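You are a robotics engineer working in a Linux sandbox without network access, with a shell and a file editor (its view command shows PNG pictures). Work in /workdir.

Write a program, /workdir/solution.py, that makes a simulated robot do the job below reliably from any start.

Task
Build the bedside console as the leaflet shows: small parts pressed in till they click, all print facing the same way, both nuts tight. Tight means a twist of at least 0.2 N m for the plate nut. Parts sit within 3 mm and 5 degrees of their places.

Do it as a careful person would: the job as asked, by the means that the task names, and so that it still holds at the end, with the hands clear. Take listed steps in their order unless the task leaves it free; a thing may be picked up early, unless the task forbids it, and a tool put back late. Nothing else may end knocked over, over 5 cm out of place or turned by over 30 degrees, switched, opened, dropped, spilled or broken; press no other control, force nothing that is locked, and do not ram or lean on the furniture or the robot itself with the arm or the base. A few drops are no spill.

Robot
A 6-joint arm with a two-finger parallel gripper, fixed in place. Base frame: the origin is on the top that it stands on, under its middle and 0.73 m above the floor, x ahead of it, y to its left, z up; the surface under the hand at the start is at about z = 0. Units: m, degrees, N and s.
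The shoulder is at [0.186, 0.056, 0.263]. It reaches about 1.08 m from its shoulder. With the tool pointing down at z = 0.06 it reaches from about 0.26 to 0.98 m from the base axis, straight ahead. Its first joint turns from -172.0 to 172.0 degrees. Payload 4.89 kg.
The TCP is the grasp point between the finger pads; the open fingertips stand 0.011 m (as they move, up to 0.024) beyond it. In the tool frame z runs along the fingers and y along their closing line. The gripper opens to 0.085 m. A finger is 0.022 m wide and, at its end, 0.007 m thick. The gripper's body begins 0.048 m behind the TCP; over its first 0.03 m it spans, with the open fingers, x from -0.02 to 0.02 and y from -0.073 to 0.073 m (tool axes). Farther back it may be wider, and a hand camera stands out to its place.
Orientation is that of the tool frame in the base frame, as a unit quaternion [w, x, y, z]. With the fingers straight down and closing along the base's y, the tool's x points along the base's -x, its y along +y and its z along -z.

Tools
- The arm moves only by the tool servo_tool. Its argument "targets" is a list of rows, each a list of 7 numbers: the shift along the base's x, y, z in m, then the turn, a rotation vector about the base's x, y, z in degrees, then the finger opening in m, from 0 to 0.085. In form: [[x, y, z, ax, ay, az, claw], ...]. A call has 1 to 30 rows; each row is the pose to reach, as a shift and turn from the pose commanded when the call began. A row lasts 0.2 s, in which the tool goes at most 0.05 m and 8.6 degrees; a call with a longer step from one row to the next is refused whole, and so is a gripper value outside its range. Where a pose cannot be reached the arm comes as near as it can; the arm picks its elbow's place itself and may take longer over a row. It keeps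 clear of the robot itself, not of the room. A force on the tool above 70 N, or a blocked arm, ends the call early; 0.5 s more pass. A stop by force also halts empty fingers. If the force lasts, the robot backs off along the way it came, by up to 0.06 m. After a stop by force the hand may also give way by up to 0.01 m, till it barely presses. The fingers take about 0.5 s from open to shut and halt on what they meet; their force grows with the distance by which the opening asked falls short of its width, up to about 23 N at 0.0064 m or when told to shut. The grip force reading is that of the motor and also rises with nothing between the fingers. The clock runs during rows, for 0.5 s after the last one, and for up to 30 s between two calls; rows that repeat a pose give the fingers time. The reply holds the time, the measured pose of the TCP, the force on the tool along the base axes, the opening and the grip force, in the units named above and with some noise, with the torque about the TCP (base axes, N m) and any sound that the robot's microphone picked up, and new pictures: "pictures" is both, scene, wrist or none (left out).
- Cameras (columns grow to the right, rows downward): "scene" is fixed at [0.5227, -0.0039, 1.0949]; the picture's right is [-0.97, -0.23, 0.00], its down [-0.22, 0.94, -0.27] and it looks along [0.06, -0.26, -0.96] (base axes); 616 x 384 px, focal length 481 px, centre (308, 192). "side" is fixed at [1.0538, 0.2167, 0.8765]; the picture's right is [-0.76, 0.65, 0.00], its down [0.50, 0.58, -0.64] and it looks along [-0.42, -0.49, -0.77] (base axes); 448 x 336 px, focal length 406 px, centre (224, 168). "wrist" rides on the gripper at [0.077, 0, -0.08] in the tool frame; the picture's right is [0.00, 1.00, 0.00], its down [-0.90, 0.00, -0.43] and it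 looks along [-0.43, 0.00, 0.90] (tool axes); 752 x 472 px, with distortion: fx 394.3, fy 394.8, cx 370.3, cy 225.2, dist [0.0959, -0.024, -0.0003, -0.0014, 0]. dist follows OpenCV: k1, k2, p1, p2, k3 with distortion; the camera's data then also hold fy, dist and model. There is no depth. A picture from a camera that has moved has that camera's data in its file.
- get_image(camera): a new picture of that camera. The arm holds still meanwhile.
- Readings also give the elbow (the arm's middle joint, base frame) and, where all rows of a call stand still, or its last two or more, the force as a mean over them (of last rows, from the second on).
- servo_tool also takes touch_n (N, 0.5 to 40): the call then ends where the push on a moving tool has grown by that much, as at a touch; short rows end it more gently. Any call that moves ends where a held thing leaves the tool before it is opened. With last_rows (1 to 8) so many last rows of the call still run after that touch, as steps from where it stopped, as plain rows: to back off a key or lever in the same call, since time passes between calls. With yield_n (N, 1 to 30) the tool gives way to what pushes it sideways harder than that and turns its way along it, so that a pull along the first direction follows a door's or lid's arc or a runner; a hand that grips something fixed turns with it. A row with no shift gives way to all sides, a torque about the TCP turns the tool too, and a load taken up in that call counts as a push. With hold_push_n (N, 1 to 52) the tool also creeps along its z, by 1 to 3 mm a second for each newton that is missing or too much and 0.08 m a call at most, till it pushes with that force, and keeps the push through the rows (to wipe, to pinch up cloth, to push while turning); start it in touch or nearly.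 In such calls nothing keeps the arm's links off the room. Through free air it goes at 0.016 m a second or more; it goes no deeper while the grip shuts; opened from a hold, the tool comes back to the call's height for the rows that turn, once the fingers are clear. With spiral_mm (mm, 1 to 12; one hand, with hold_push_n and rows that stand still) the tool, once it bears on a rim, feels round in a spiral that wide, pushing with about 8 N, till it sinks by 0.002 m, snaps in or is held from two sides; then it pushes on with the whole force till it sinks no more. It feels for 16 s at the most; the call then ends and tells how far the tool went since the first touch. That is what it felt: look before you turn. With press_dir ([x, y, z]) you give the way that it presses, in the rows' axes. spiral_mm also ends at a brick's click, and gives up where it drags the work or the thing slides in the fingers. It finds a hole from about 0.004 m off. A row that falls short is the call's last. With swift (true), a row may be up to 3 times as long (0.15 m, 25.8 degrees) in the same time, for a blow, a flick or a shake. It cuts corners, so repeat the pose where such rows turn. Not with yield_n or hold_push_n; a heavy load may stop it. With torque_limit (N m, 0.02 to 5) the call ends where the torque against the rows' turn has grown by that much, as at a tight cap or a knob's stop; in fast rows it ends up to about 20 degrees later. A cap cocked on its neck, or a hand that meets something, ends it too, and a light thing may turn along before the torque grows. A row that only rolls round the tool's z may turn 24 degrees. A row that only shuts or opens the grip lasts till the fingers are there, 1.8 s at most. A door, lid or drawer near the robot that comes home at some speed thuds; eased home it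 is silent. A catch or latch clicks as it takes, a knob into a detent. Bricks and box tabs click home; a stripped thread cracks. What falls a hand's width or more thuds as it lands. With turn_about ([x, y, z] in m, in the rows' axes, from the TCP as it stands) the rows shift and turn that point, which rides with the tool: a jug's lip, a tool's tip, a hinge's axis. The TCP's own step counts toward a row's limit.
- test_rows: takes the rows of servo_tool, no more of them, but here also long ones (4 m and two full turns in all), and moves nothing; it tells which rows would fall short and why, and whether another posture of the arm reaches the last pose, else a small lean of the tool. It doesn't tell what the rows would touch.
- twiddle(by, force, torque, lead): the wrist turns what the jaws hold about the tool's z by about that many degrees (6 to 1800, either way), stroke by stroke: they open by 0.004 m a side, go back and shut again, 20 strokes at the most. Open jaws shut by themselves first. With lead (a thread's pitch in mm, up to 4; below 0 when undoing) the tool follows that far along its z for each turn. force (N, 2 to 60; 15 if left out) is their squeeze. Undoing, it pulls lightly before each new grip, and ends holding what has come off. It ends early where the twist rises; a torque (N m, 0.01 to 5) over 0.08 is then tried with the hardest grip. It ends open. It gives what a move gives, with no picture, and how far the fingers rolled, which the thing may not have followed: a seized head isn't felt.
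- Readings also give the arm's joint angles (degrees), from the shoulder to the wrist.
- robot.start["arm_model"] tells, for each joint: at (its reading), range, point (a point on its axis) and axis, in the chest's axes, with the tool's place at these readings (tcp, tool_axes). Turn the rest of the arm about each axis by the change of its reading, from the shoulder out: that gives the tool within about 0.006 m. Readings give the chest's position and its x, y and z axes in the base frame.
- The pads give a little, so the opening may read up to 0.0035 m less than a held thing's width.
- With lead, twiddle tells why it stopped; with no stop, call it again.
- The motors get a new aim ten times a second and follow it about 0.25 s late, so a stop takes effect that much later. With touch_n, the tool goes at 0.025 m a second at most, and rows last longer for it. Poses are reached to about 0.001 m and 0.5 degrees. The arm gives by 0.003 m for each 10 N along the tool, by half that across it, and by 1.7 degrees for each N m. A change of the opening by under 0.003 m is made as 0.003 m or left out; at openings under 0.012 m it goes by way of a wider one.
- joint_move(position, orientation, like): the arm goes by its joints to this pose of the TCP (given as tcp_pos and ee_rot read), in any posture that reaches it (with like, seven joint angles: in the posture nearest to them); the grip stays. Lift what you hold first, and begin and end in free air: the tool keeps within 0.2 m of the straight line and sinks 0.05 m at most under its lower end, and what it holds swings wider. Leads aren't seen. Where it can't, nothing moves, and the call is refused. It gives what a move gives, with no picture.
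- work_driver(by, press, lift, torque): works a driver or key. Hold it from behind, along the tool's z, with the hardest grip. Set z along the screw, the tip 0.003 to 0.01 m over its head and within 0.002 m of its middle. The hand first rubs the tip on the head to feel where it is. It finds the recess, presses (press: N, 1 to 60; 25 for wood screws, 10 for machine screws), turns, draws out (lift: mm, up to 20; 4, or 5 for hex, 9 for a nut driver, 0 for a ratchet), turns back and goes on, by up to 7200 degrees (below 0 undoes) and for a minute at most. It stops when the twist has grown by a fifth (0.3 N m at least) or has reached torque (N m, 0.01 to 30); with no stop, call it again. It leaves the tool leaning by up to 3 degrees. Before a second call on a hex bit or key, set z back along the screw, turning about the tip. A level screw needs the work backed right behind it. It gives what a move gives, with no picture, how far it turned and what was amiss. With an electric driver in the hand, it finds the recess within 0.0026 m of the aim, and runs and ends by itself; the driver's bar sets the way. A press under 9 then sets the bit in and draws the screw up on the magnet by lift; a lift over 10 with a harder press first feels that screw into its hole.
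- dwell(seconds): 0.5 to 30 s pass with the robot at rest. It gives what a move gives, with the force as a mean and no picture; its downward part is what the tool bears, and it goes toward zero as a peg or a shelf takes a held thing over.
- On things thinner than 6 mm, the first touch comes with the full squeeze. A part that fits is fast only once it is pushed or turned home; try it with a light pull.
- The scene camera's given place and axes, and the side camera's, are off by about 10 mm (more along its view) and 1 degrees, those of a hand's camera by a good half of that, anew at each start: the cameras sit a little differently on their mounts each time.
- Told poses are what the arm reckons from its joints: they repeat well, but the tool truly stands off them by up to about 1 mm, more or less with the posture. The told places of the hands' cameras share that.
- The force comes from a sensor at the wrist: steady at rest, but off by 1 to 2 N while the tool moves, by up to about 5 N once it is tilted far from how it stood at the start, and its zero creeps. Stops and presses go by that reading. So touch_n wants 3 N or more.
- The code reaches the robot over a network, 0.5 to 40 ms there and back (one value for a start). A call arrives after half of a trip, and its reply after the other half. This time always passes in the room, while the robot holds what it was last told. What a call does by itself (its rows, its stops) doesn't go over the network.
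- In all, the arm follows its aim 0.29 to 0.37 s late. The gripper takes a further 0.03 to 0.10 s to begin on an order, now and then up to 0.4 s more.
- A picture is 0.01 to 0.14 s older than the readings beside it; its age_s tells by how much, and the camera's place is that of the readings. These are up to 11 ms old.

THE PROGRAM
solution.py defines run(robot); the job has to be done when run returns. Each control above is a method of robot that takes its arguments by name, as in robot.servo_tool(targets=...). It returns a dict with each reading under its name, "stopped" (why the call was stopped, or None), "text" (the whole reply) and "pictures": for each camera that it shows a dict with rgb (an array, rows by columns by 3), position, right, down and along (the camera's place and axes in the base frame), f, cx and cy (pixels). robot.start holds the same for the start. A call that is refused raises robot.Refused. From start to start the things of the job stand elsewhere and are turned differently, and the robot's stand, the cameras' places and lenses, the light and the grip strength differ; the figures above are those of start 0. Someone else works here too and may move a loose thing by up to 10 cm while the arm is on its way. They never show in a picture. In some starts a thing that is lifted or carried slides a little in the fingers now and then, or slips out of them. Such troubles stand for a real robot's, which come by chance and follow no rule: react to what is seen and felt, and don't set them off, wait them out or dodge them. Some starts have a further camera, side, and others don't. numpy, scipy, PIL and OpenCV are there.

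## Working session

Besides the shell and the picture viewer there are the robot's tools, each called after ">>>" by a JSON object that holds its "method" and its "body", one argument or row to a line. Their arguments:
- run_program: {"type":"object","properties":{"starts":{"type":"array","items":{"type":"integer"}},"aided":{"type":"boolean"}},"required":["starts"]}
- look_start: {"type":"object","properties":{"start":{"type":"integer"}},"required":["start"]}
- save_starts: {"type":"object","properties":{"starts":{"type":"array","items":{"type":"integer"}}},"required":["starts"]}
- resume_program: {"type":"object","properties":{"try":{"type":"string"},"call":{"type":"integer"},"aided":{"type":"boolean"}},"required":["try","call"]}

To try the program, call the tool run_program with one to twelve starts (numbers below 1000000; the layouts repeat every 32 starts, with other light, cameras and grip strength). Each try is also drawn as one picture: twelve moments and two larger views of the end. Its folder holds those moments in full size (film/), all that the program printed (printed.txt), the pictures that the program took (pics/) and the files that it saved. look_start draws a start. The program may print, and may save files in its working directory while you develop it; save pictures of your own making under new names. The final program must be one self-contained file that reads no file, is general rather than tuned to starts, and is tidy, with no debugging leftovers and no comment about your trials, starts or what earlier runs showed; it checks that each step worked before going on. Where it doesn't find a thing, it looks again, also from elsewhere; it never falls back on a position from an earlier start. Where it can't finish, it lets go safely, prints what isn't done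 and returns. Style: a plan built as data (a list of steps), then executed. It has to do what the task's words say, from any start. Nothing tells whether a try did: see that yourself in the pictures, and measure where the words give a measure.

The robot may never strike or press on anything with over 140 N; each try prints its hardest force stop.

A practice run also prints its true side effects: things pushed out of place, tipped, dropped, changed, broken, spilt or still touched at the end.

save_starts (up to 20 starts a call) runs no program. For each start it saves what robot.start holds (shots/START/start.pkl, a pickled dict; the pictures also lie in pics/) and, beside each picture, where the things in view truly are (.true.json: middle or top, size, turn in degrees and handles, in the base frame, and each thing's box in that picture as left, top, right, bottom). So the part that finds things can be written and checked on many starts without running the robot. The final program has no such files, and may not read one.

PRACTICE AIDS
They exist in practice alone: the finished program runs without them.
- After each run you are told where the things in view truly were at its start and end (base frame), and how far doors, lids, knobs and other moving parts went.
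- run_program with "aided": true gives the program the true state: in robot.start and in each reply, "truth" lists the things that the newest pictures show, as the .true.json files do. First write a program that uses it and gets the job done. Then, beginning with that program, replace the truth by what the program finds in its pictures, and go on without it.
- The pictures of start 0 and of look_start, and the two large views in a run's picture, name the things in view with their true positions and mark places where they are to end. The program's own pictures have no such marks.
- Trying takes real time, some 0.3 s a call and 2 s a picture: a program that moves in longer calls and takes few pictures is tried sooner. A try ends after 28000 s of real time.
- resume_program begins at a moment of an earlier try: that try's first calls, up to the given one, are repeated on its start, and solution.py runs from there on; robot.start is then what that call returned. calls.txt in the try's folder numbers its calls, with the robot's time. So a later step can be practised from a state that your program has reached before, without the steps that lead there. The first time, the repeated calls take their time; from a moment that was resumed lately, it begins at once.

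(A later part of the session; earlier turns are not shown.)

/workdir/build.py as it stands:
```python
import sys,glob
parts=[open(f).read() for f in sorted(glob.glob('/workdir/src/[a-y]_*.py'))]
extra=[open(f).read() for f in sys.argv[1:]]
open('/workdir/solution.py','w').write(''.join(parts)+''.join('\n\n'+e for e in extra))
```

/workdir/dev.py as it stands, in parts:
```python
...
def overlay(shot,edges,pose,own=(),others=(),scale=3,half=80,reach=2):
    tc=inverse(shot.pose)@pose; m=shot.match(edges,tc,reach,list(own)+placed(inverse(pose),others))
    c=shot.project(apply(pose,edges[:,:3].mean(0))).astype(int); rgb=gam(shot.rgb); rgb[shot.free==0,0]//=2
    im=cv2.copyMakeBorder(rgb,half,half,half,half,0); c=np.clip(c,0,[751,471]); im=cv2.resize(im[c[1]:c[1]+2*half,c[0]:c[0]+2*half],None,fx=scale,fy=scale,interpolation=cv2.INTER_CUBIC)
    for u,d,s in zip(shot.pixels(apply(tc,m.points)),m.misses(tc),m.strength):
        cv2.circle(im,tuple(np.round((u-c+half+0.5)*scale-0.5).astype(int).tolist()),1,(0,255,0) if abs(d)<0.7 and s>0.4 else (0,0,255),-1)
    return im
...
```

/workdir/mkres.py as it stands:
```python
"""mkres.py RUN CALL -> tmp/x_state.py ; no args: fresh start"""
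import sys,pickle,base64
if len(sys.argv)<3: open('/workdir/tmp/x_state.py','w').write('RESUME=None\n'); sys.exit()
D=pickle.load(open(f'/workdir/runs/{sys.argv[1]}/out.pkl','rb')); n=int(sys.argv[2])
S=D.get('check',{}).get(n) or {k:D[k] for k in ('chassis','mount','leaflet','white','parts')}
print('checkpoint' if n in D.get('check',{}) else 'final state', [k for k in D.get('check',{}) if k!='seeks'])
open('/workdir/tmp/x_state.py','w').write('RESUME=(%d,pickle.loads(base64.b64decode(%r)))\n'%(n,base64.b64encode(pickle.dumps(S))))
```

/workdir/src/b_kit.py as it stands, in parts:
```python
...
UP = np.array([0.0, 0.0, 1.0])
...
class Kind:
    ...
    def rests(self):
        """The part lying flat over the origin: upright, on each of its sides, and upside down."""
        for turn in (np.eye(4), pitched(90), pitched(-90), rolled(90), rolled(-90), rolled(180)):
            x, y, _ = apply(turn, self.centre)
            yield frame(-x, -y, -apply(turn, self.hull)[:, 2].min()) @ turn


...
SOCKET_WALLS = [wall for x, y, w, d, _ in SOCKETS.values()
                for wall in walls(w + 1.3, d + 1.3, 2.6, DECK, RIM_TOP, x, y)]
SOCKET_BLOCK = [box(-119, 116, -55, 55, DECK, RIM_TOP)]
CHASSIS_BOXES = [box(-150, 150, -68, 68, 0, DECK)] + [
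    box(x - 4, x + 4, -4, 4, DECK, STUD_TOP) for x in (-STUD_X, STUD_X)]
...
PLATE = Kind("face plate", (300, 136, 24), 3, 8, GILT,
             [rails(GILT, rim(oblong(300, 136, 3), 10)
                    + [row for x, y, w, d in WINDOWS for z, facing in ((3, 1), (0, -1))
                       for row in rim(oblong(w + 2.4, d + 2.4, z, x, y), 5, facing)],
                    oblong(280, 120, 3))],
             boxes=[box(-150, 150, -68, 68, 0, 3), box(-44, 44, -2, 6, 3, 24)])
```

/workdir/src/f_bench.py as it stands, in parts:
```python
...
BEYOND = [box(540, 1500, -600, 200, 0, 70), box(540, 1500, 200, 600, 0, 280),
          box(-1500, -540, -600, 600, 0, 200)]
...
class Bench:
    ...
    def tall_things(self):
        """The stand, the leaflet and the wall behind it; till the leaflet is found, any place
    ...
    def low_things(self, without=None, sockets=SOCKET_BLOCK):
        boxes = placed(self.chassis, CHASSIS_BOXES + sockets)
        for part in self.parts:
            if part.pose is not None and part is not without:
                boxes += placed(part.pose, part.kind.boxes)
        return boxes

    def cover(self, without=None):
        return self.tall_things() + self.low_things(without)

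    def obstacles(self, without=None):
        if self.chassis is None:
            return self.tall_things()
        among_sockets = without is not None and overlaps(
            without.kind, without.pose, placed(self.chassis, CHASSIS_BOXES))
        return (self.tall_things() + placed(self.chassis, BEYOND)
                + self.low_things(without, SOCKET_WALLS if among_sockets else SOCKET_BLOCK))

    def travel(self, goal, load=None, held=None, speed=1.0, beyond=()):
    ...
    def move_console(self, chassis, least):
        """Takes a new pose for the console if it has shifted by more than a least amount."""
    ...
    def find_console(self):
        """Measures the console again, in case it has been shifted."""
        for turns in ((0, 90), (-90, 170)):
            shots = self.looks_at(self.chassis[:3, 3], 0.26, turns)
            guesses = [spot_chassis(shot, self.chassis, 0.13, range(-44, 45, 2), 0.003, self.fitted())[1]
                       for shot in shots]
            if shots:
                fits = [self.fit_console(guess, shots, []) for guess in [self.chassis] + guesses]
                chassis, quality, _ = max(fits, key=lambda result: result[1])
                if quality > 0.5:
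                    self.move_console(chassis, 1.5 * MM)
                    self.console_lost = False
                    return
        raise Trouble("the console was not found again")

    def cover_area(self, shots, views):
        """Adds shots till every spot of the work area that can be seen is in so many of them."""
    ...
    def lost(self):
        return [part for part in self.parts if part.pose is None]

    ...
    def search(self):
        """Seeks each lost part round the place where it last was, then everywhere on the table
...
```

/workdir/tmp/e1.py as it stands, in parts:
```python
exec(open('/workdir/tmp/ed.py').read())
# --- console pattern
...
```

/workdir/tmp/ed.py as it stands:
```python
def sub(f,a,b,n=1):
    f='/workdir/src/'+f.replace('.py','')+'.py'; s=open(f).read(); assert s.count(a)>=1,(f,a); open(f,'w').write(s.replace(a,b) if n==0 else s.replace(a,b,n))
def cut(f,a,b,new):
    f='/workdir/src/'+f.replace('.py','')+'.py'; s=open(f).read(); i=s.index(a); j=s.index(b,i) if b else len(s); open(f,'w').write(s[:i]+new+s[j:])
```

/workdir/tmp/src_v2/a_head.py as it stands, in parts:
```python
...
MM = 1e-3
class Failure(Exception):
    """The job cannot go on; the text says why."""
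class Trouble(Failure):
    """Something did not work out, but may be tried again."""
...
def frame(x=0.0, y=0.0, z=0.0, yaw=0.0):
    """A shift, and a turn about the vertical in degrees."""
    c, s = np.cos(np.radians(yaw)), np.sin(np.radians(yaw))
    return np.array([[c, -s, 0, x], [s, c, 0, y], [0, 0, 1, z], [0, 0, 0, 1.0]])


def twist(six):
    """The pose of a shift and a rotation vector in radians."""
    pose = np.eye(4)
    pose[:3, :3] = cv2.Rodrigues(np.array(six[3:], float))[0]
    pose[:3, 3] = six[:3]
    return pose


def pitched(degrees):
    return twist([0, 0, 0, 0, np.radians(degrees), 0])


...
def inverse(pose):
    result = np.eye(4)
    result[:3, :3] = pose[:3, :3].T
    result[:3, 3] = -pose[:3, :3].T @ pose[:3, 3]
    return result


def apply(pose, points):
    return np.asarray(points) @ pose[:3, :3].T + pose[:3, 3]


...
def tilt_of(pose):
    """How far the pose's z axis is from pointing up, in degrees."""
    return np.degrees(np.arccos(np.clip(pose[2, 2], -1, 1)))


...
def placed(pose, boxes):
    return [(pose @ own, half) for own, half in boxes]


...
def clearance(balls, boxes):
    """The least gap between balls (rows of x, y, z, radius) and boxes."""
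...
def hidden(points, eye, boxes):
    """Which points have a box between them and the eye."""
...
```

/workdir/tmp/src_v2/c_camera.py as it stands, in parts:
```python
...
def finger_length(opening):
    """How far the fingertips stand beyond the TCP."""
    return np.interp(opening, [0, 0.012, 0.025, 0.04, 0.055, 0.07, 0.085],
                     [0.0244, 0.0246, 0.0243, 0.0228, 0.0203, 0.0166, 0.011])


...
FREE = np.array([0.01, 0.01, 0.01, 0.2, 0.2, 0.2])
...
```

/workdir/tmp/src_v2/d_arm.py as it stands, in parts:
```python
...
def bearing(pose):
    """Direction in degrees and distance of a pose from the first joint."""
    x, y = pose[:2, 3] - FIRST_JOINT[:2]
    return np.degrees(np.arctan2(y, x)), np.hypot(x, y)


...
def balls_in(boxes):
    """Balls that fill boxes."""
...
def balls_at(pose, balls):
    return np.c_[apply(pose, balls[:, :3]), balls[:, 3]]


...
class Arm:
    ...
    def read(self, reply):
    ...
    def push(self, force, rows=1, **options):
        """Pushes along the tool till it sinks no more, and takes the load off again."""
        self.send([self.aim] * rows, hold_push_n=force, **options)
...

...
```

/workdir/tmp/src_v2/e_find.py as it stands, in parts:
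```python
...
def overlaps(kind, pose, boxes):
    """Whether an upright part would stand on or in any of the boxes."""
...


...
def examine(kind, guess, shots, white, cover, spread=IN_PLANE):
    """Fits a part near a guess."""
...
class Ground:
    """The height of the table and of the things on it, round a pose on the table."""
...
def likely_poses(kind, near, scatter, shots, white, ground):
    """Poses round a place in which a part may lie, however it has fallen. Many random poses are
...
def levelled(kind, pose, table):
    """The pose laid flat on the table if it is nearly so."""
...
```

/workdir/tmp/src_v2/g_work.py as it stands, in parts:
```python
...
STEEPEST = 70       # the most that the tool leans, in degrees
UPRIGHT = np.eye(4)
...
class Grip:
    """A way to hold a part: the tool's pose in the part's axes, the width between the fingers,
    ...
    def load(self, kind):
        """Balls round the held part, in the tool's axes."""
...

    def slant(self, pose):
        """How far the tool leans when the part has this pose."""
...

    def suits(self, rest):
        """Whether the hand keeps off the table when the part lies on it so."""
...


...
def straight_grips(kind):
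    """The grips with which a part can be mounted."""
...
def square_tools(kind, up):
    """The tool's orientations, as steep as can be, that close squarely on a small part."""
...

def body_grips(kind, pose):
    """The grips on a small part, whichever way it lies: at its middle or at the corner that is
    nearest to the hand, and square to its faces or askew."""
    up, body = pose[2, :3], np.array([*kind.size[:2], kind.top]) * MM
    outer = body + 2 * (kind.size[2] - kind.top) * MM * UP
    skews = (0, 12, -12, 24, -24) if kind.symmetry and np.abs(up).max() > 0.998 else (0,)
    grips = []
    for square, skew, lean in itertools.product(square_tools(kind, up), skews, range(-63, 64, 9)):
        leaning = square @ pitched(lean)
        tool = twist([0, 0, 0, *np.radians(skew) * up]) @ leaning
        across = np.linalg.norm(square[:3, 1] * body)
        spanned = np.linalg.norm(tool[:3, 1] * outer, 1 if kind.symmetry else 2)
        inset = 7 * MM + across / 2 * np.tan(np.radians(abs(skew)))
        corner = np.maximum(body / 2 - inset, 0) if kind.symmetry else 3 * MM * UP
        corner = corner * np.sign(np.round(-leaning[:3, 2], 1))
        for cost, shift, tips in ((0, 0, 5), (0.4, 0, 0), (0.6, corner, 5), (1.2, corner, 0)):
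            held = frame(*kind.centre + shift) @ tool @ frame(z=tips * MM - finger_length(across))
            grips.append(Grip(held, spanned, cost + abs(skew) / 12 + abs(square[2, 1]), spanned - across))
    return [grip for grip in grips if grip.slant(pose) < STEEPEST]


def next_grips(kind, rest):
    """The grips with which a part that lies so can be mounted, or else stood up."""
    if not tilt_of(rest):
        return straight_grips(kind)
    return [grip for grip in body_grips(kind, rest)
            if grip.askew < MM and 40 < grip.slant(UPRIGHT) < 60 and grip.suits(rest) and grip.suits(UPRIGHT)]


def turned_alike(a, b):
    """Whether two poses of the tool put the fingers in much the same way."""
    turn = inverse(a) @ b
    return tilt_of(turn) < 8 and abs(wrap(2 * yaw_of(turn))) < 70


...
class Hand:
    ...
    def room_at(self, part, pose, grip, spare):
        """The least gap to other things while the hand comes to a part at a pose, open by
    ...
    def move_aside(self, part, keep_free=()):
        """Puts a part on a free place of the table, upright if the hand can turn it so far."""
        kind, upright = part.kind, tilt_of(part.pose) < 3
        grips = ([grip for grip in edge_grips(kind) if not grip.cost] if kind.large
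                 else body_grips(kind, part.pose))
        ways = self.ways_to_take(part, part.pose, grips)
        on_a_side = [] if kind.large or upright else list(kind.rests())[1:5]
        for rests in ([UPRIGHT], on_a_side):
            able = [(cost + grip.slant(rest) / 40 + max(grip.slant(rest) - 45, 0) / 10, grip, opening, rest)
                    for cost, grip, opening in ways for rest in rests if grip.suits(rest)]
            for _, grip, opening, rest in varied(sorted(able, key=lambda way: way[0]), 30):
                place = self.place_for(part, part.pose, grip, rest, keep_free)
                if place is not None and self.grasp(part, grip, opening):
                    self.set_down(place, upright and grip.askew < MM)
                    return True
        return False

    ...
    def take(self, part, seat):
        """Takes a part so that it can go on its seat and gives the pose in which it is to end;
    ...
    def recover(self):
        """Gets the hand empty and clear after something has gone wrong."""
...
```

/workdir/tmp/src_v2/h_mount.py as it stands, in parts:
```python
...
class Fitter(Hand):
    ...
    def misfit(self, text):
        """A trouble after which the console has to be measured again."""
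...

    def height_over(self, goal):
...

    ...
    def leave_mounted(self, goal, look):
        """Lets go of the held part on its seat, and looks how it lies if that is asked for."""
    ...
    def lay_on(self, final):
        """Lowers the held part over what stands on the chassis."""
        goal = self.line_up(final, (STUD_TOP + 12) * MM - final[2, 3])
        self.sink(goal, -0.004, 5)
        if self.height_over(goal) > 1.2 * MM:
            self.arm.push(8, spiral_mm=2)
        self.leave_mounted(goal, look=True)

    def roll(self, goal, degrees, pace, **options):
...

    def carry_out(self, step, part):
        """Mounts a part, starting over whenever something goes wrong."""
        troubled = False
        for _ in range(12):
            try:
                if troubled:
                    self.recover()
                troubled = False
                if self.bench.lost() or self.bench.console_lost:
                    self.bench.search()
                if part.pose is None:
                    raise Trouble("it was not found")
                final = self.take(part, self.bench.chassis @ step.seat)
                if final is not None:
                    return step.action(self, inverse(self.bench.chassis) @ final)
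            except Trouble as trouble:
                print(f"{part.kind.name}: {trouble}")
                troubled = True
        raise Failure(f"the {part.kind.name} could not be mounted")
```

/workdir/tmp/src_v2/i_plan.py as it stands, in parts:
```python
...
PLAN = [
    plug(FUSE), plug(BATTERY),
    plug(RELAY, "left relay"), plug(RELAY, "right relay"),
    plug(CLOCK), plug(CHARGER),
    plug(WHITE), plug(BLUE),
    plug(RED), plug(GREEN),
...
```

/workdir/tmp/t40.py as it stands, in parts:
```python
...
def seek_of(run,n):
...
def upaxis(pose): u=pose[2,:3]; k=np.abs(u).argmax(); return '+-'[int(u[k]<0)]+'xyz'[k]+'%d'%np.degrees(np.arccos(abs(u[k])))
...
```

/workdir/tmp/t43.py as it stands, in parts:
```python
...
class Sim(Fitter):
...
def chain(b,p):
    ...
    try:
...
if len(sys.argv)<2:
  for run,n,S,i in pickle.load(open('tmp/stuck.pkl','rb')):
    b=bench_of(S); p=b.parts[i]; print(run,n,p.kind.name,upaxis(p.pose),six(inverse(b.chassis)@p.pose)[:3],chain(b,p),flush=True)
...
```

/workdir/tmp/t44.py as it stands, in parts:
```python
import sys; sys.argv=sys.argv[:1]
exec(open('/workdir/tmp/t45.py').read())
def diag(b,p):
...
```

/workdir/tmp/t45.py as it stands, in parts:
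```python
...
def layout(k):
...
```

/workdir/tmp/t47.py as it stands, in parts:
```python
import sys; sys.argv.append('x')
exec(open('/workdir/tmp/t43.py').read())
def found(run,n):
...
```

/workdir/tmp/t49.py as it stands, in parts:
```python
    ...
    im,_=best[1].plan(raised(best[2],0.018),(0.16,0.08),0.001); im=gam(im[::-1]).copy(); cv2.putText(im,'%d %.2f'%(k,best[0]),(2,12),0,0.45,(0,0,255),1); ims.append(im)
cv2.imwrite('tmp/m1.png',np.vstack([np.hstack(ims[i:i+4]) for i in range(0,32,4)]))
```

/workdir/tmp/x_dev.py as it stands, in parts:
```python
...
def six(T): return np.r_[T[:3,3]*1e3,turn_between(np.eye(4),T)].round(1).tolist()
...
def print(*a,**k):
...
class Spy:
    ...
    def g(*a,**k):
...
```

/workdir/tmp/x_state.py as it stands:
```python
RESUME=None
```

View /workdir/runs/031_start38/film.png

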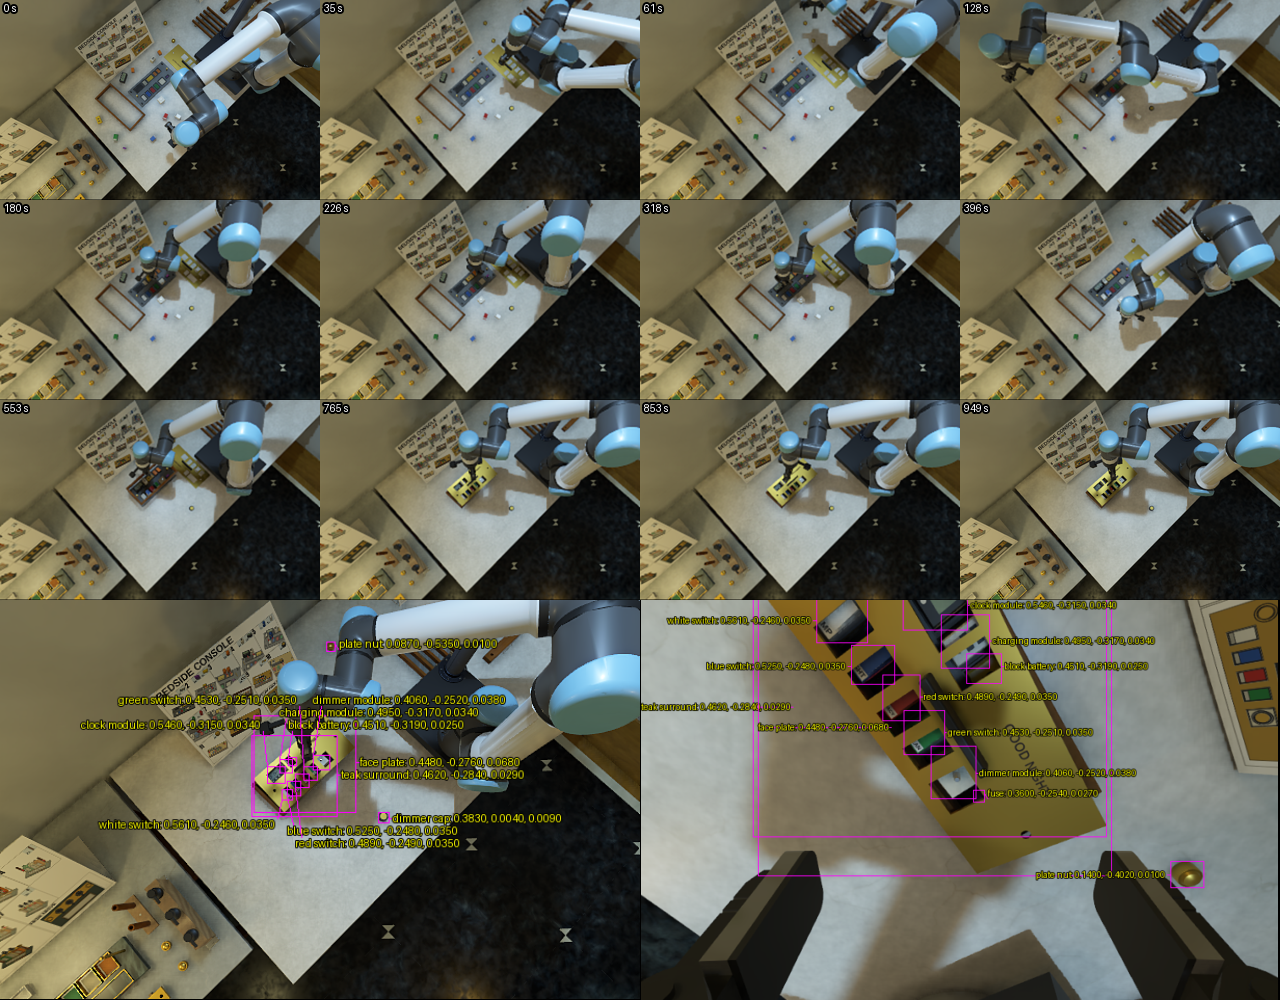

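```bash
cd /workdir && for d in runs/02[6-9]* runs/03*; do awk '/^== /{k=$2} /sunk to/{if(k=="teak"||k=="face") printf "%s:%s ",substr(k,1,1),$3}' $d/log.txt 2>/dev/null; done; echo; cat > tmp/e2.py <<'E'
exec(open('/workdir/tmp/ed.py').read())
sub('f_bench','''        """Measures the console again, in case it has been shifted."""
        for turns in ((0, 90), (-90, 170)):''','''        """Measures the console again, in case it has been shifted; it stays lost if it is hidden."""
        for turns in ((0, 90), (-90, 170)):''')
sub('f_bench','''                    return
        raise Trouble("the console was not found again")
''','''                    return
''')
sub('h_mount','''        if self.height_over(goal) > 1.2 * MM:
            self.arm.push(8, spiral_mm=2)
        self.leave_mounted(goal, look=True)
''','''        if self.height_over(goal) > 4 * MM:
            self.arm.push(8, spiral_mm=2)
        if self.height_over(goal) > 4 * MM:
            raise self.misfit("it does not go down on its seat")
        self.leave_mounted(goal, look=True)
''')
cut('h_mount','    def carry_out(',None,'''    def attempt(self, step, part):
        """Mounts a part, or else takes a step toward that; tells whether it is mounted."""
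        bench = self.bench
        bench.console_lost |= part.kind is PLATE    # it cannot be watched from behind the held plate
        if bench.lost() or bench.console_lost:
            bench.search()
        if part.pose is None:
            raise Trouble("it was not found")
        if bench.console_lost:
            if not (part.kind.large and bench.is_on_console(part) and self.move_aside(part)):
                raise Trouble("the console was not found again")
            return False
        final = self.take(part, bench.chassis @ step.seat)
        if final is not None:
            step.action(self, inverse(bench.chassis) @ final)
        return part.mounted

    def carry_out(self, step, part):
        """Mounts a part, starting over whenever something goes wrong."""
        troubled = False
        for _ in range(12):
            try:
                if troubled:
                    self.recover()
                troubled = False
                if self.attempt(step, part):
                    return
            except Trouble as trouble:
                print(f"{part.kind.name}: {trouble}")
                troubled = True
        raise Failure(f"the {part.kind.name} could not be mounted")
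''')
sub('f_bench','''        among_sockets = without is not None and overlaps(
            without.kind, without.pose, placed(self.chassis, CHASSIS_BOXES))
        return (self.tall_things() + placed(self.chassis, BEYOND)
                + self.low_things(without, SOCKET_WALLS if among_sockets else SOCKET_BLOCK))
''','''        sockets = SOCKET_WALLS if without and self.is_on_console(without) else SOCKET_BLOCK
        return self.tall_things() + placed(self.chassis, BEYOND) + self.low_things(without, sockets)

    def is_on_console(self, part):
        return overlaps(part.kind, part.pose, placed(self.chassis, CHASSIS_BOXES))
''')
E
python3 tmp/e2.py; cat > tmp/x_shift.py <<'E'
def setup(spy,arm,bench,w):
    rng=np.random.default_rng(int(abs(bench.chassis[0,3])*1e6)); done=set()
    line_up,carry_out=w.line_up,w.carry_out
    def lu(final,h):
        p=w.held; i=bench.parts.index(p)
        if id(p) not in done and i in SHIFT_AT:
            done.add(id(p)); r=rng.choice([0.005,0.008,0.013,0.02,0.04,0.07]); a=rng.uniform(0,360); t=rng.uniform(-1,1)*min(r*300,12)
            new=bench.chassis@frame(*apply(frame(yaw=a),[r,0,0]),t); bench.move_console(new,0); print('SHIFT',round(r*1e3),round(a),round(t))
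        return line_up(final,h)
    def co(step,part):
        try: carry_out(step,part)
        except Failure as e:
            print('FAILED',e); w.recover()
            if part.pose is None: part.pose=frame(5,5,0)
    w.line_up,w.carry_out=lu,co
SHIFT_AT=(0,3,6,9,11,12,13,14,15)
E
python3 mkres.py 031_start38 325 | cut -c1-60; python3 build.py tmp/x_dev.py tmp/x_state.py
```

```text
t:1.0 f:0.2 t:1.0 f:1.6 t:2.7 f:13.0 t:0.5 f:-0.2 t:0.1 f:-0.4 t:-0.4 f:1.9 t:0.1 f:13.9 t:0.2 f:-0.3 t:6.6 f:2.2 t:6.9 f:2.3 t:0.3 f:0.1 t:0.3 f:1.6 t:0.8 f:1.4 t:3.1 f:0.2 t:2.9 f:1.6 t:0.2 f:-0.5 t:-0.2 f:1.2 t:2.9 f:0.1 t:-0.1 f:0.5 t:2.9 f:13.9 t:3.4 f:12.8 t:2.3 f:13.5 t:2.5 f:0.3 
checkpoint [73, 90, 110, 126, 141, 158, 173, 193, 210, 230, 
```

>>> {"method": "resume_program", "body": {
  "try": "031_start38",
  "call": 325,
  "aided": true
}}

```text
start 38: the program ran to its end; ended at 1545 s after 558 calls; force stops 0; side effects: none; picture: runs/032_start38/film.png
truly, at the start (base frame, m): teak surround middle [0.696, -0.308, 0.013], turned -85.0 degrees; face plate middle [0.201, -0.215, 0.012], turned -91.0 degrees; block battery middle [0.843, -0.337, 0.009], turned -108.0 degrees; relay middle [0.48, -0.432, 0.012], turned -37.0 degrees; relay middle [0.27, -0.401, 0.012], turned 168.0 degrees; fuse middle [0.841, -0.104, 0.012], turned 119.0 degrees; clock module middle [0.558, -0.433, 0.018], turned 30.0 degrees; charging module middle [0.339, -0.393, 0.018], turned 100.0 degrees; dimmer module middle [0.485, -0.163, 0.022], turned -93.0 degrees; white switch middle [0.482, -0.021, 0.019], turned 14.0 degrees; blue switch middle [0.679, -0.028, 0.019], turned -90.0 degrees; red switch middle [0.537, -0.072, 0.019], turned 111.0 degrees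; green switch middle [0.836, -0.186, 0.019], turned 129.0 degrees; plate nut middle [0.14, -0.402, 0.01], turned -162.0 degrees; plate nut middle [0.087, -0.535, 0.01], turned 73.0 degrees
truly, at the end (base frame, m): teak surround middle [0.462, -0.284, 0.029], turned -178.0 degrees; face plate middle [0.461, -0.283, 0.054], turned -178.0 degrees; block battery middle [0.451, -0.319, 0.025], turned -178.0 degrees; relay middle [0.407, -0.32, 0.028], turned 3.0 degrees; relay middle [0.378, -0.322, 0.028], turned -177.0 degrees; fuse middle [0.36, -0.254, 0.027], turned 2.0 degrees; clock module middle [0.546, -0.315, 0.034], turned -177.0 degrees; charging module middle [0.495, -0.317, 0.034], turned -178.0 degrees; dimmer module middle [0.406, -0.252, 0.038], turned -177.0 degrees; white switch middle [0.561, -0.246, 0.035], turned -177.0 degrees; blue switch middle [0.525, -0.248, 0.035], turned -178.0 degrees; red switch middle [0.489, -0.249, 0.035], turned -178.0 degrees; green switch middle [0.453, -0.251, 0.035], turned -177.0 degrees; dimmer cap middle [0.406, -0.252, 0.058], turned -63.0 degrees; plate nut middle [0.14, -0.402, 0.01], turned -162.0 degrees; plate nut middle [0.298, -0.253, 0.014], turned 51.0 degrees
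plate nut: the fingers did not close on it as they should
plate nut: stopped in row 11: the held thing left the tool; the commanded pose is now the measured one
plate nut: stopped in row 10: the held thing left the tool; the commanded pose is now the measured one
plate nut: no grip reaches it
plate nut: no grip reaches it
plate nut: no grip reaches it
plate nut: no grip reaches it
plate nut: no grip reaches it
plate nut: no grip reaches it
plate nut: no grip reaches it
plate nut: no grip reaches it
plate nut: no grip reaches it
.mounted: w.carry_out(step,part)
                         ~~~~~~~~~~~^^^^^^^^^^^
  File "solution.py", line 2173, in g
    r=f(*a,**k)
  File "solution.py", line 2074, in carry_out
    raise Failure(f"the {part.kind.name} could not be mounted")
<run_path>.Failure: the plate nut could not be mounted

calls 883 1545.3 736
```

```bash
cd /workdir && python3 tmp/brief.py 032 | cut -c1-420 | head -8; cat > tmp/t50.py <<'E'
import sys; args=sys.argv[1:]; sys.argv=sys.argv[:1]+['x']
exec(open('/workdir/tmp/t43.py').read())
def found(run,n):
    b,kind,near,shots=seek_of(run,n); close=shots[3:] or shots; ground=Ground(frame(*near[:2,3],b.chassis[2,3]),b.low_things()); cover=b.cover()
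    wide=[examine(kind,g,shots[:3],b.white,cover,FREE) for g in likely_poses(kind,near,0.045,shots[:3],b.white,ground)]; best=max(wide,key=lambda s:s.weight)
    F=[examine(kind,g,close,b.white,cover,FREE) for g in likely_poses(kind,best.pose,0.01,close,b.white,ground)]; F.sort(key=lambda s:-s.weight)
    p=next(p for p in b.parts if p.kind is kind and p.pose is None); p.pose=levelled(kind,F[0].pose,ground.table)
    cv2.imwrite('tmp/m1.png',np.hstack([overlay(s,kind.edges,p.pose,scale=2,half=80) for s in close])); return b,p
if args:
    run,n=args[0],int(args[1]); b,p=found(run,n); print(six(inverse(b.chassis)@p.pose),upaxis(p.pose),bearing(p.pose))
    S=pickle.load(open('tmp/stuck.pkl','rb')); S=[s for s in S if s[:2]!=(run,n)]+[(run,n,dict(chassis=b.chassis,mount=b.mount,leaflet=b.leaflet,white=b.white,parts=[(q.kind.name,q.pose,q.mounted,q.last_seen) for q in b.parts]),b.parts.index(p))]; pickle.dump(S,open('tmp/stuck.pkl','wb'))
    w=Sim(b.arm,b); G=body_grips(p.kind,p.pose); print(sorted(((round(float(w.room_at(p,p.pose,g,0.006))*1e3,1),round(g.slant(p.pose)),round(float(g.width),3),round(float(g.cost),1)) for g in G),reverse=True)[:5])
    print(chain(b,p))
E
python3 tmp/t50.py 032_start38 883
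```

```text
--- 032_start38  /face 325 con 0.42 1445 | seek #342 face plate True [(0.87, 67, 0), (0.87, 67, 0), (0.87, 67, 0)] ([-0.6, -0.7, -0.9], 0.2, 'tilt', 0, 0) at [225.7, 37.2, 0.0] L0.74 /dimme369 /plate385 | failed grasp #394 slant 18 w 0.027 askew 0.0 shut [0.0] r 0.54
    >> plate nut: the fingers did not close on it as they should | seek #397 plate nut False [] ([-1.0, -0.1, -0.9], -0.3, 'tilt', 0, 0) at False | seek #397 plate nut False [] ([-1.0, -0.1, -0.9], -0.3, 'tilt', 0, 0) at False g18 g27
    >> plate nut: stopped in row 11: the held thing left the tool | seek #487 plate nut True [(0.68, 35, 89), (0.66, 33, 89), (0.63, 31, 90)] ([-0.3, -0.1, -1.9], 0.4, 'tilt', 90, 90) at [426.1, 259.1, 13.0] g36
    >> plate nut: stopped in row 10: the held thing left the tool | seek #522 plate nut False [(0.34, 4, 164), (0.29, 4, 5), (0.29, 3, 9)] ([50.7, 3.7, 44.2], 0.3, 'tilt', 90, 0) at False | seek #544 plate nut False [(0.78, 37, 0), (0.74, 18, 0), (0.27, 1, 8)] ([50.7, 3.7, 44.2], 0.3, 'tilt', 90, 0) at False | seek #675 plate nut True [(0.68, 28, 90), (0.63, 26, 90), (0.46, 16, 12)] ([-0.2, -0.4, -1.9], -0.0, 'tilt',
    >> plate nut: no grip reaches it | seek #701 plate nut True [(0.62, 26, 90), (0.68, 26, 90), (0.46, 17, 5)] ([-0.3, -0.5, -1.9], -0.0, 'tilt', 90, 90) at [170.2, -42.1, 13.0] | moved aside False
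    >> plate nut: no grip reaches it | seek #727 plate nut True [(0.67, 25, 90), (0.52, 19, 90), (0.49, 18, 95)] ([-0.4, -0.4, -1.9], -0.3, 'tilt', 90, 90) at [170.2, -42.2, 13.0] | moved aside False
    >> plate nut: no grip reaches it | seek #753 plate nut True [(0.68, 28, 90), (0.7, 27, 91), (0.47, 18, 17)] ([-0.4, -0.6, -1.9], 0.4, 'tilt', 90, 90) at [170.2, -42.1, 13.0] | moved aside False
[170.08 -42.1   13.   -31.94 -85.83 -31.94] +x0 (np.float64(-47.08804280089545), np.float64(0.33766538928994777))
[(-4.1, 63, 0.025, 2.2), (-4.1, 63, 0.025, 1.4), (-5.4, 9, 0.027, 1.2), (-5.4, 9, 0.027, 1.2), (-5.6, 45, 0.025, 2.2)]
FAIL 0s
```

View /workdir/tmp/m1.png

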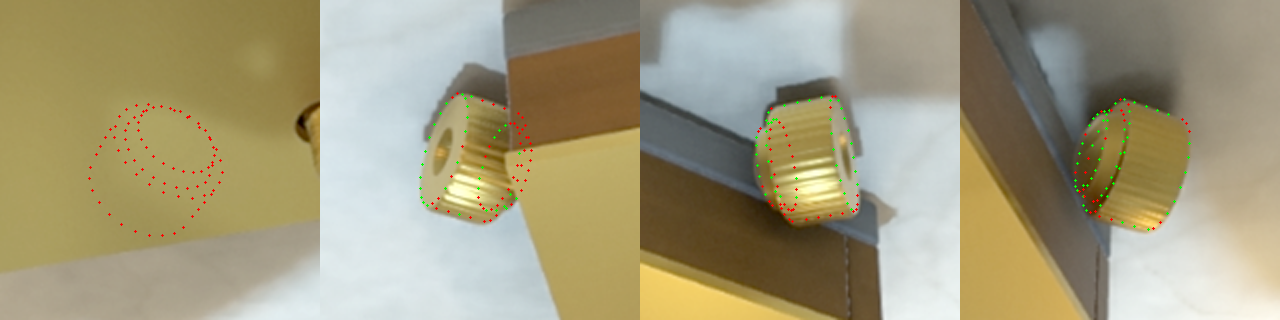

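```bash
cd /workdir && cat > tmp/t51.py <<'E'
import sys; args=sys.argv[1:]; sys.argv=sys.argv[:1]
exec(open('/workdir/tmp/t45.py').read().replace('args=sys.argv[1:]','a2=[]').replace('if args:','if 0:'))
def wall_case(seed):
    rng=np.random.default_rng(seed); b=layout(int(rng.integers(32))); i=int(rng.choice([0,1,2,4,5,6,9,10,13,13,14,14,15,15])); p=b.parts[i]
    for s,q in list(zip(PLAN,b.parts))[:i]: q.pose,q.mounted=b.chassis@s.seat,True
    r=int(rng.integers(6)); rest=list(p.kind.rests())[r]
    while True:
        turn=frame(yaw=rng.uniform(0,360))@rest; H=apply(turn,p.kind.hull); side=rng.integers(4); s=1-2*(side%2); gap=rng.choice([0.0005,0.003])
        xy=(s*(0.150+gap+(-s*H[:,0]).max()),rng.uniform(-.07,.07)) if side<2 else (rng.uniform(-.15,.15),s*(0.068+gap+(-s*H[:,1]).max()))
        p.pose=b.chassis@frame(*xy)@turn
        if clearance(balls_at(p.pose,balls_in(p.kind.boxes)),[x for q in b.parts if q is not p and not q.mounted and q.pose is not None for x in placed(q.pose,q.kind.boxes)])>0.002: return b,p
if args:
  n=0
  for seed in range(int(args[0]),int(args[1])):
    b,p=wall_case(seed); at=p.pose; c=chain(b,p); n+=1
    if 'OK' not in c or c.count('->')>2: print(seed,p.kind.name,upaxis(at),six(inverse(b.chassis)@at)[:2].round(),'r%.2f'%bearing(at)[1],c,flush=True)
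  print('n',n)
E
cat > tmp/e2.py <<'E'
exec(open('/workdir/tmp/ed.py').read())
cut('g_work','def body_grips(','def next_grips(','''def body_grips(kind, pose):
    """The grips on a small part, whichever way it lies: at its middle or at the corner that is
    nearest to the hand, and square to its faces or askew."""
    up, body = pose[2, :3], np.array([*kind.size[:2], kind.top]) * MM
    can_turn = np.abs(up).max() > 0.998 if kind.symmetry else abs(up[2]) < 0.1
    skews = (0, 12, -12, 24, -24, 38, -38) if can_turn else (0,)
    grips = []
    for square, skew, lean in itertools.product(square_tools(kind, up), skews, range(-63, 64, 9)):
        leaning = square @ pitched(lean)
        tool = twist([0, 0, 0, *np.radians(skew) * up]) @ leaning
        across = np.linalg.norm(square[:3, 1] * body)
        inset = 7 * MM + across / 2 * np.tan(np.radians(abs(skew)))
        corner = np.maximum(body / 2 - inset, 0) if kind.symmetry else 3 * MM * UP
        corner = corner * np.sign(np.round(-leaning[:3, 2], 1))
        for cost, shift, tips in ((0, 0, 5), (0.4, 0, 0), (0.6, corner, 5), (1.2, corner, 0)):
            spanned = max(across, 2 * np.abs((kind.hull - kind.centre - shift) @ tool[:3, 1]).max())
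            held = frame(*kind.centre + shift) @ tool @ frame(z=tips * MM - finger_length(across))
            grips.append(Grip(held, spanned, cost + abs(skew) / 12 + abs(square[2, 1]), spanned - across))
    return [grip for grip in grips if grip.slant(pose) < STEEPEST and grip.width < 0.075]


''')
E
(timeout 250 python3 tmp/t51.py 0 100 > tmp/o1.txt 2>&1 &) ; sleep 3; python3 tmp/e2.py; timeout 280 python3 tmp/t51.py 0 100 > tmp/o2.txt 2>&1; echo before; cat tmp/o1.txt; echo after; cat tmp/o2.txt; python3 tmp/t43.py 2>&1 | sed -n 1,6p
```

```text
before
9 plate nut -z0 [-166.   30.] r0.78 FAIL 1s
14 plate nut +y0 [-154.   18.] r0.77 FAIL 0s
23 dimmer cap +x0 [52. 92.] r0.64 FAIL 0s
25 relay -z0 [-167.   40.] r0.80 relay 0/16 ->+z0@0 FAIL 6s
27 dimmer cap -x0 [-174.   55.] r0.78 FAIL 0s
31 plate nut +x0 [162.  18.] r0.52 FAIL 0s
41 plate nut -y0 [110. -87.] r0.50 FAIL 0s
42 plate nut +y0 [-159.  -52.] r0.73 FAIL 0s
69 dimmer cap -y0 [-13.  80.] r0.69 FAIL 0s
85 fuse -z0 [-163.   53.] r0.72 FAIL 2s
86 dimmer cap -x0 [171. -13.] r0.44 FAIL 0s
n 100
after
9 plate nut -z0 [-166.   30.] r0.78 FAIL 1s
25 relay -z0 [-167.   40.] r0.80 relay 0/16 ->+z0@0 FAIL 8s
027_start2 290 block battery +x0 [-153.55  112.68   23.  ] ttery 0/16 ->+x0@0 ttery 45/16 ->+z0@45 ttery 0/16 OK 7s
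027_start2 1466 blue switch -x0 [-24.24 104.22  11.  ] witch 0/16 ->-x0@0 witch 36/16 ->+z0@54 witch 0/16 OK 7s
027_start27 284 block battery +x0 [-322.23 -183.4    23.  ] ttery 0/16 ->+x0@0 ttery 45/16 ->+z0@45 ttery 0/16 OK 7s
027_start27 2137 plate nut +x30 [  6.24 121.82  13.82] e nut 0/16 ->+x0@30 e nut 36/16 ->+z0@54 e nut 0/16 OK 8s
027_start2 2475 plate nut +z0 [  8.03 127.29   0.  ] e nut 0/16 OK 0s
032_start38 883 plate nut +x0 [170.08 -42.1   13.  ] e nut 9/16K ->+x0@9 e nut 45/16 ->+z0@45 e nut 0/16 OK 5s
```

```bash
cd /workdir && cat > tmp/e2.py <<'E'
exec(open('/workdir/tmp/ed.py').read())
sub('g_work','''    can_turn = np.abs''','''    outline = np.vstack([kind.hull, kind.size[2] * MM * UP]) - kind.centre
    can_turn = np.abs''')
sub('g_work','''(kind.hull - kind.centre - shift) @ tool''','''(outline - shift) @ tool''')
cut('g_work','def next_grips(','def turned_alike(','''def next_grips(kind, rest):
    """The grips with which a part that lies so can be mounted, or else tipped toward upright."""
    if not tilt_of(rest):
        return straight_grips(kind)
    goals = [goal for goal in kind.rests() if round(tilt_of(rest) - tilt_of(goal)) == 90]
    return [grip for grip in body_grips(kind, rest) if grip.askew < MM and grip.suits(rest)
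            and any(40 < grip.slant(goal) < 60 and grip.suits(goal) for goal in goals)]


''')
sub('g_work','''        on_a_side = [] if kind.large or upright else list(kind.rests())[1:5]
        for rests in ([UPRIGHT], on_a_side):
''','''        for tilt in (0,) if kind.large or upright else (0, 90, 180):
            rests = [rest for rest in kind.rests() if round(tilt_of(rest)) == tilt]
''')
E
python3 tmp/e2.py; (timeout 500 python3 tmp/t51.py 0 150 > tmp/o1.txt 2>&1 &) ; timeout 500 python3 tmp/t51.py 150 300 > tmp/o2.txt 2>&1; sleep 15; cat tmp/o1.txt tmp/o2.txt
```

```text
9 plate nut -z0 [-166.   30.] r0.78 e nut 9/16 ->-z0@9 e nut 54/16 ->+x0@45 e nut 36/16 ->+z0@54 e nut 0/16 OK 7s
25 relay -z0 [-167.   40.] r0.80 relay 9/16 ->-z0@9 relay 45/16 ->-x0@45 relay 45/16 ->+z0@45 relay 0/16 OK 9s
85 fuse -z0 [-163.   53.] r0.72 fuse 9/16 ->-z0@9 fuse 36/16 ->-x0@54 fuse 36/16 ->+z0@54 fuse 0/16 OK 10s
150 fuse +y0 [ 67. -77.] r0.54 odule 0/16 ->+z0@0 witch 0/16 ->+z0@0 fuse 9/6K ->+y0@9 fuse 36/6 ->+z0@54 fuse 0/16 OK 17s
167 block battery -z0 [-167.  -16.] r0.69 ttery 0/16 ->-z0@0 ttery 36/16 ->+x0@54 ttery 45/16 ->+z0@45 ttery 0/16 OK 9s
203 plate nut -z0 [-164.  -26.] r0.77 e nut 9/16 ->-z0@9 e nut 54/16 ->+y0@40 e nut 45/10 ->+z0@45 e nut 0/16 OK 7s
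230 fuse -z0 [-30.  77.] r0.62 fuse 45/6 ->-z0@45 fuse 45/16 ->+x0@45 fuse 45/16 ->+z0@45 fuse 0/16 OK 9s
236 plate nut -z0 [-166.  -14.] r0.78 e nut 9/16 ->-z0@9 e nut 45/16 ->+y0@45 e nut 54/16 ->+z0@36 e nut 0/16 OK 7s
239 fuse -x0 [162.  66.] r0.34 FAIL 2s
```

```bash
cd /workdir && pkill -f t51; cat tmp/o1.txt | tail -2 | cut -c1-150; cat > tmp/e2.py <<'E'
exec(open('/workdir/tmp/ed.py').read())
sub('h_mount','''        for _ in range(12):
            try:
                if troubled''','''        for _ in range(16):
            try:
                if troubled''')
E
python3 tmp/e2.py; python3 mkres.py; python3 build.py tmp/x_dev.py tmp/x_state.py tmp/x_shift.py
```

```text
25 relay -z0 [-167.   40.] r0.80 relay 9/16 ->-z0@9 relay 45/16 ->-x0@45 relay 45/16 ->+z0@45 relay 0/16 OK 9s
85 fuse -z0 [-163.   53.] r0.72 fuse 9/16 ->-z0@9 fuse 36/16 ->-x0@54 fuse 36/16 ->+z0@54 fuse 0/16 OK 10s
```

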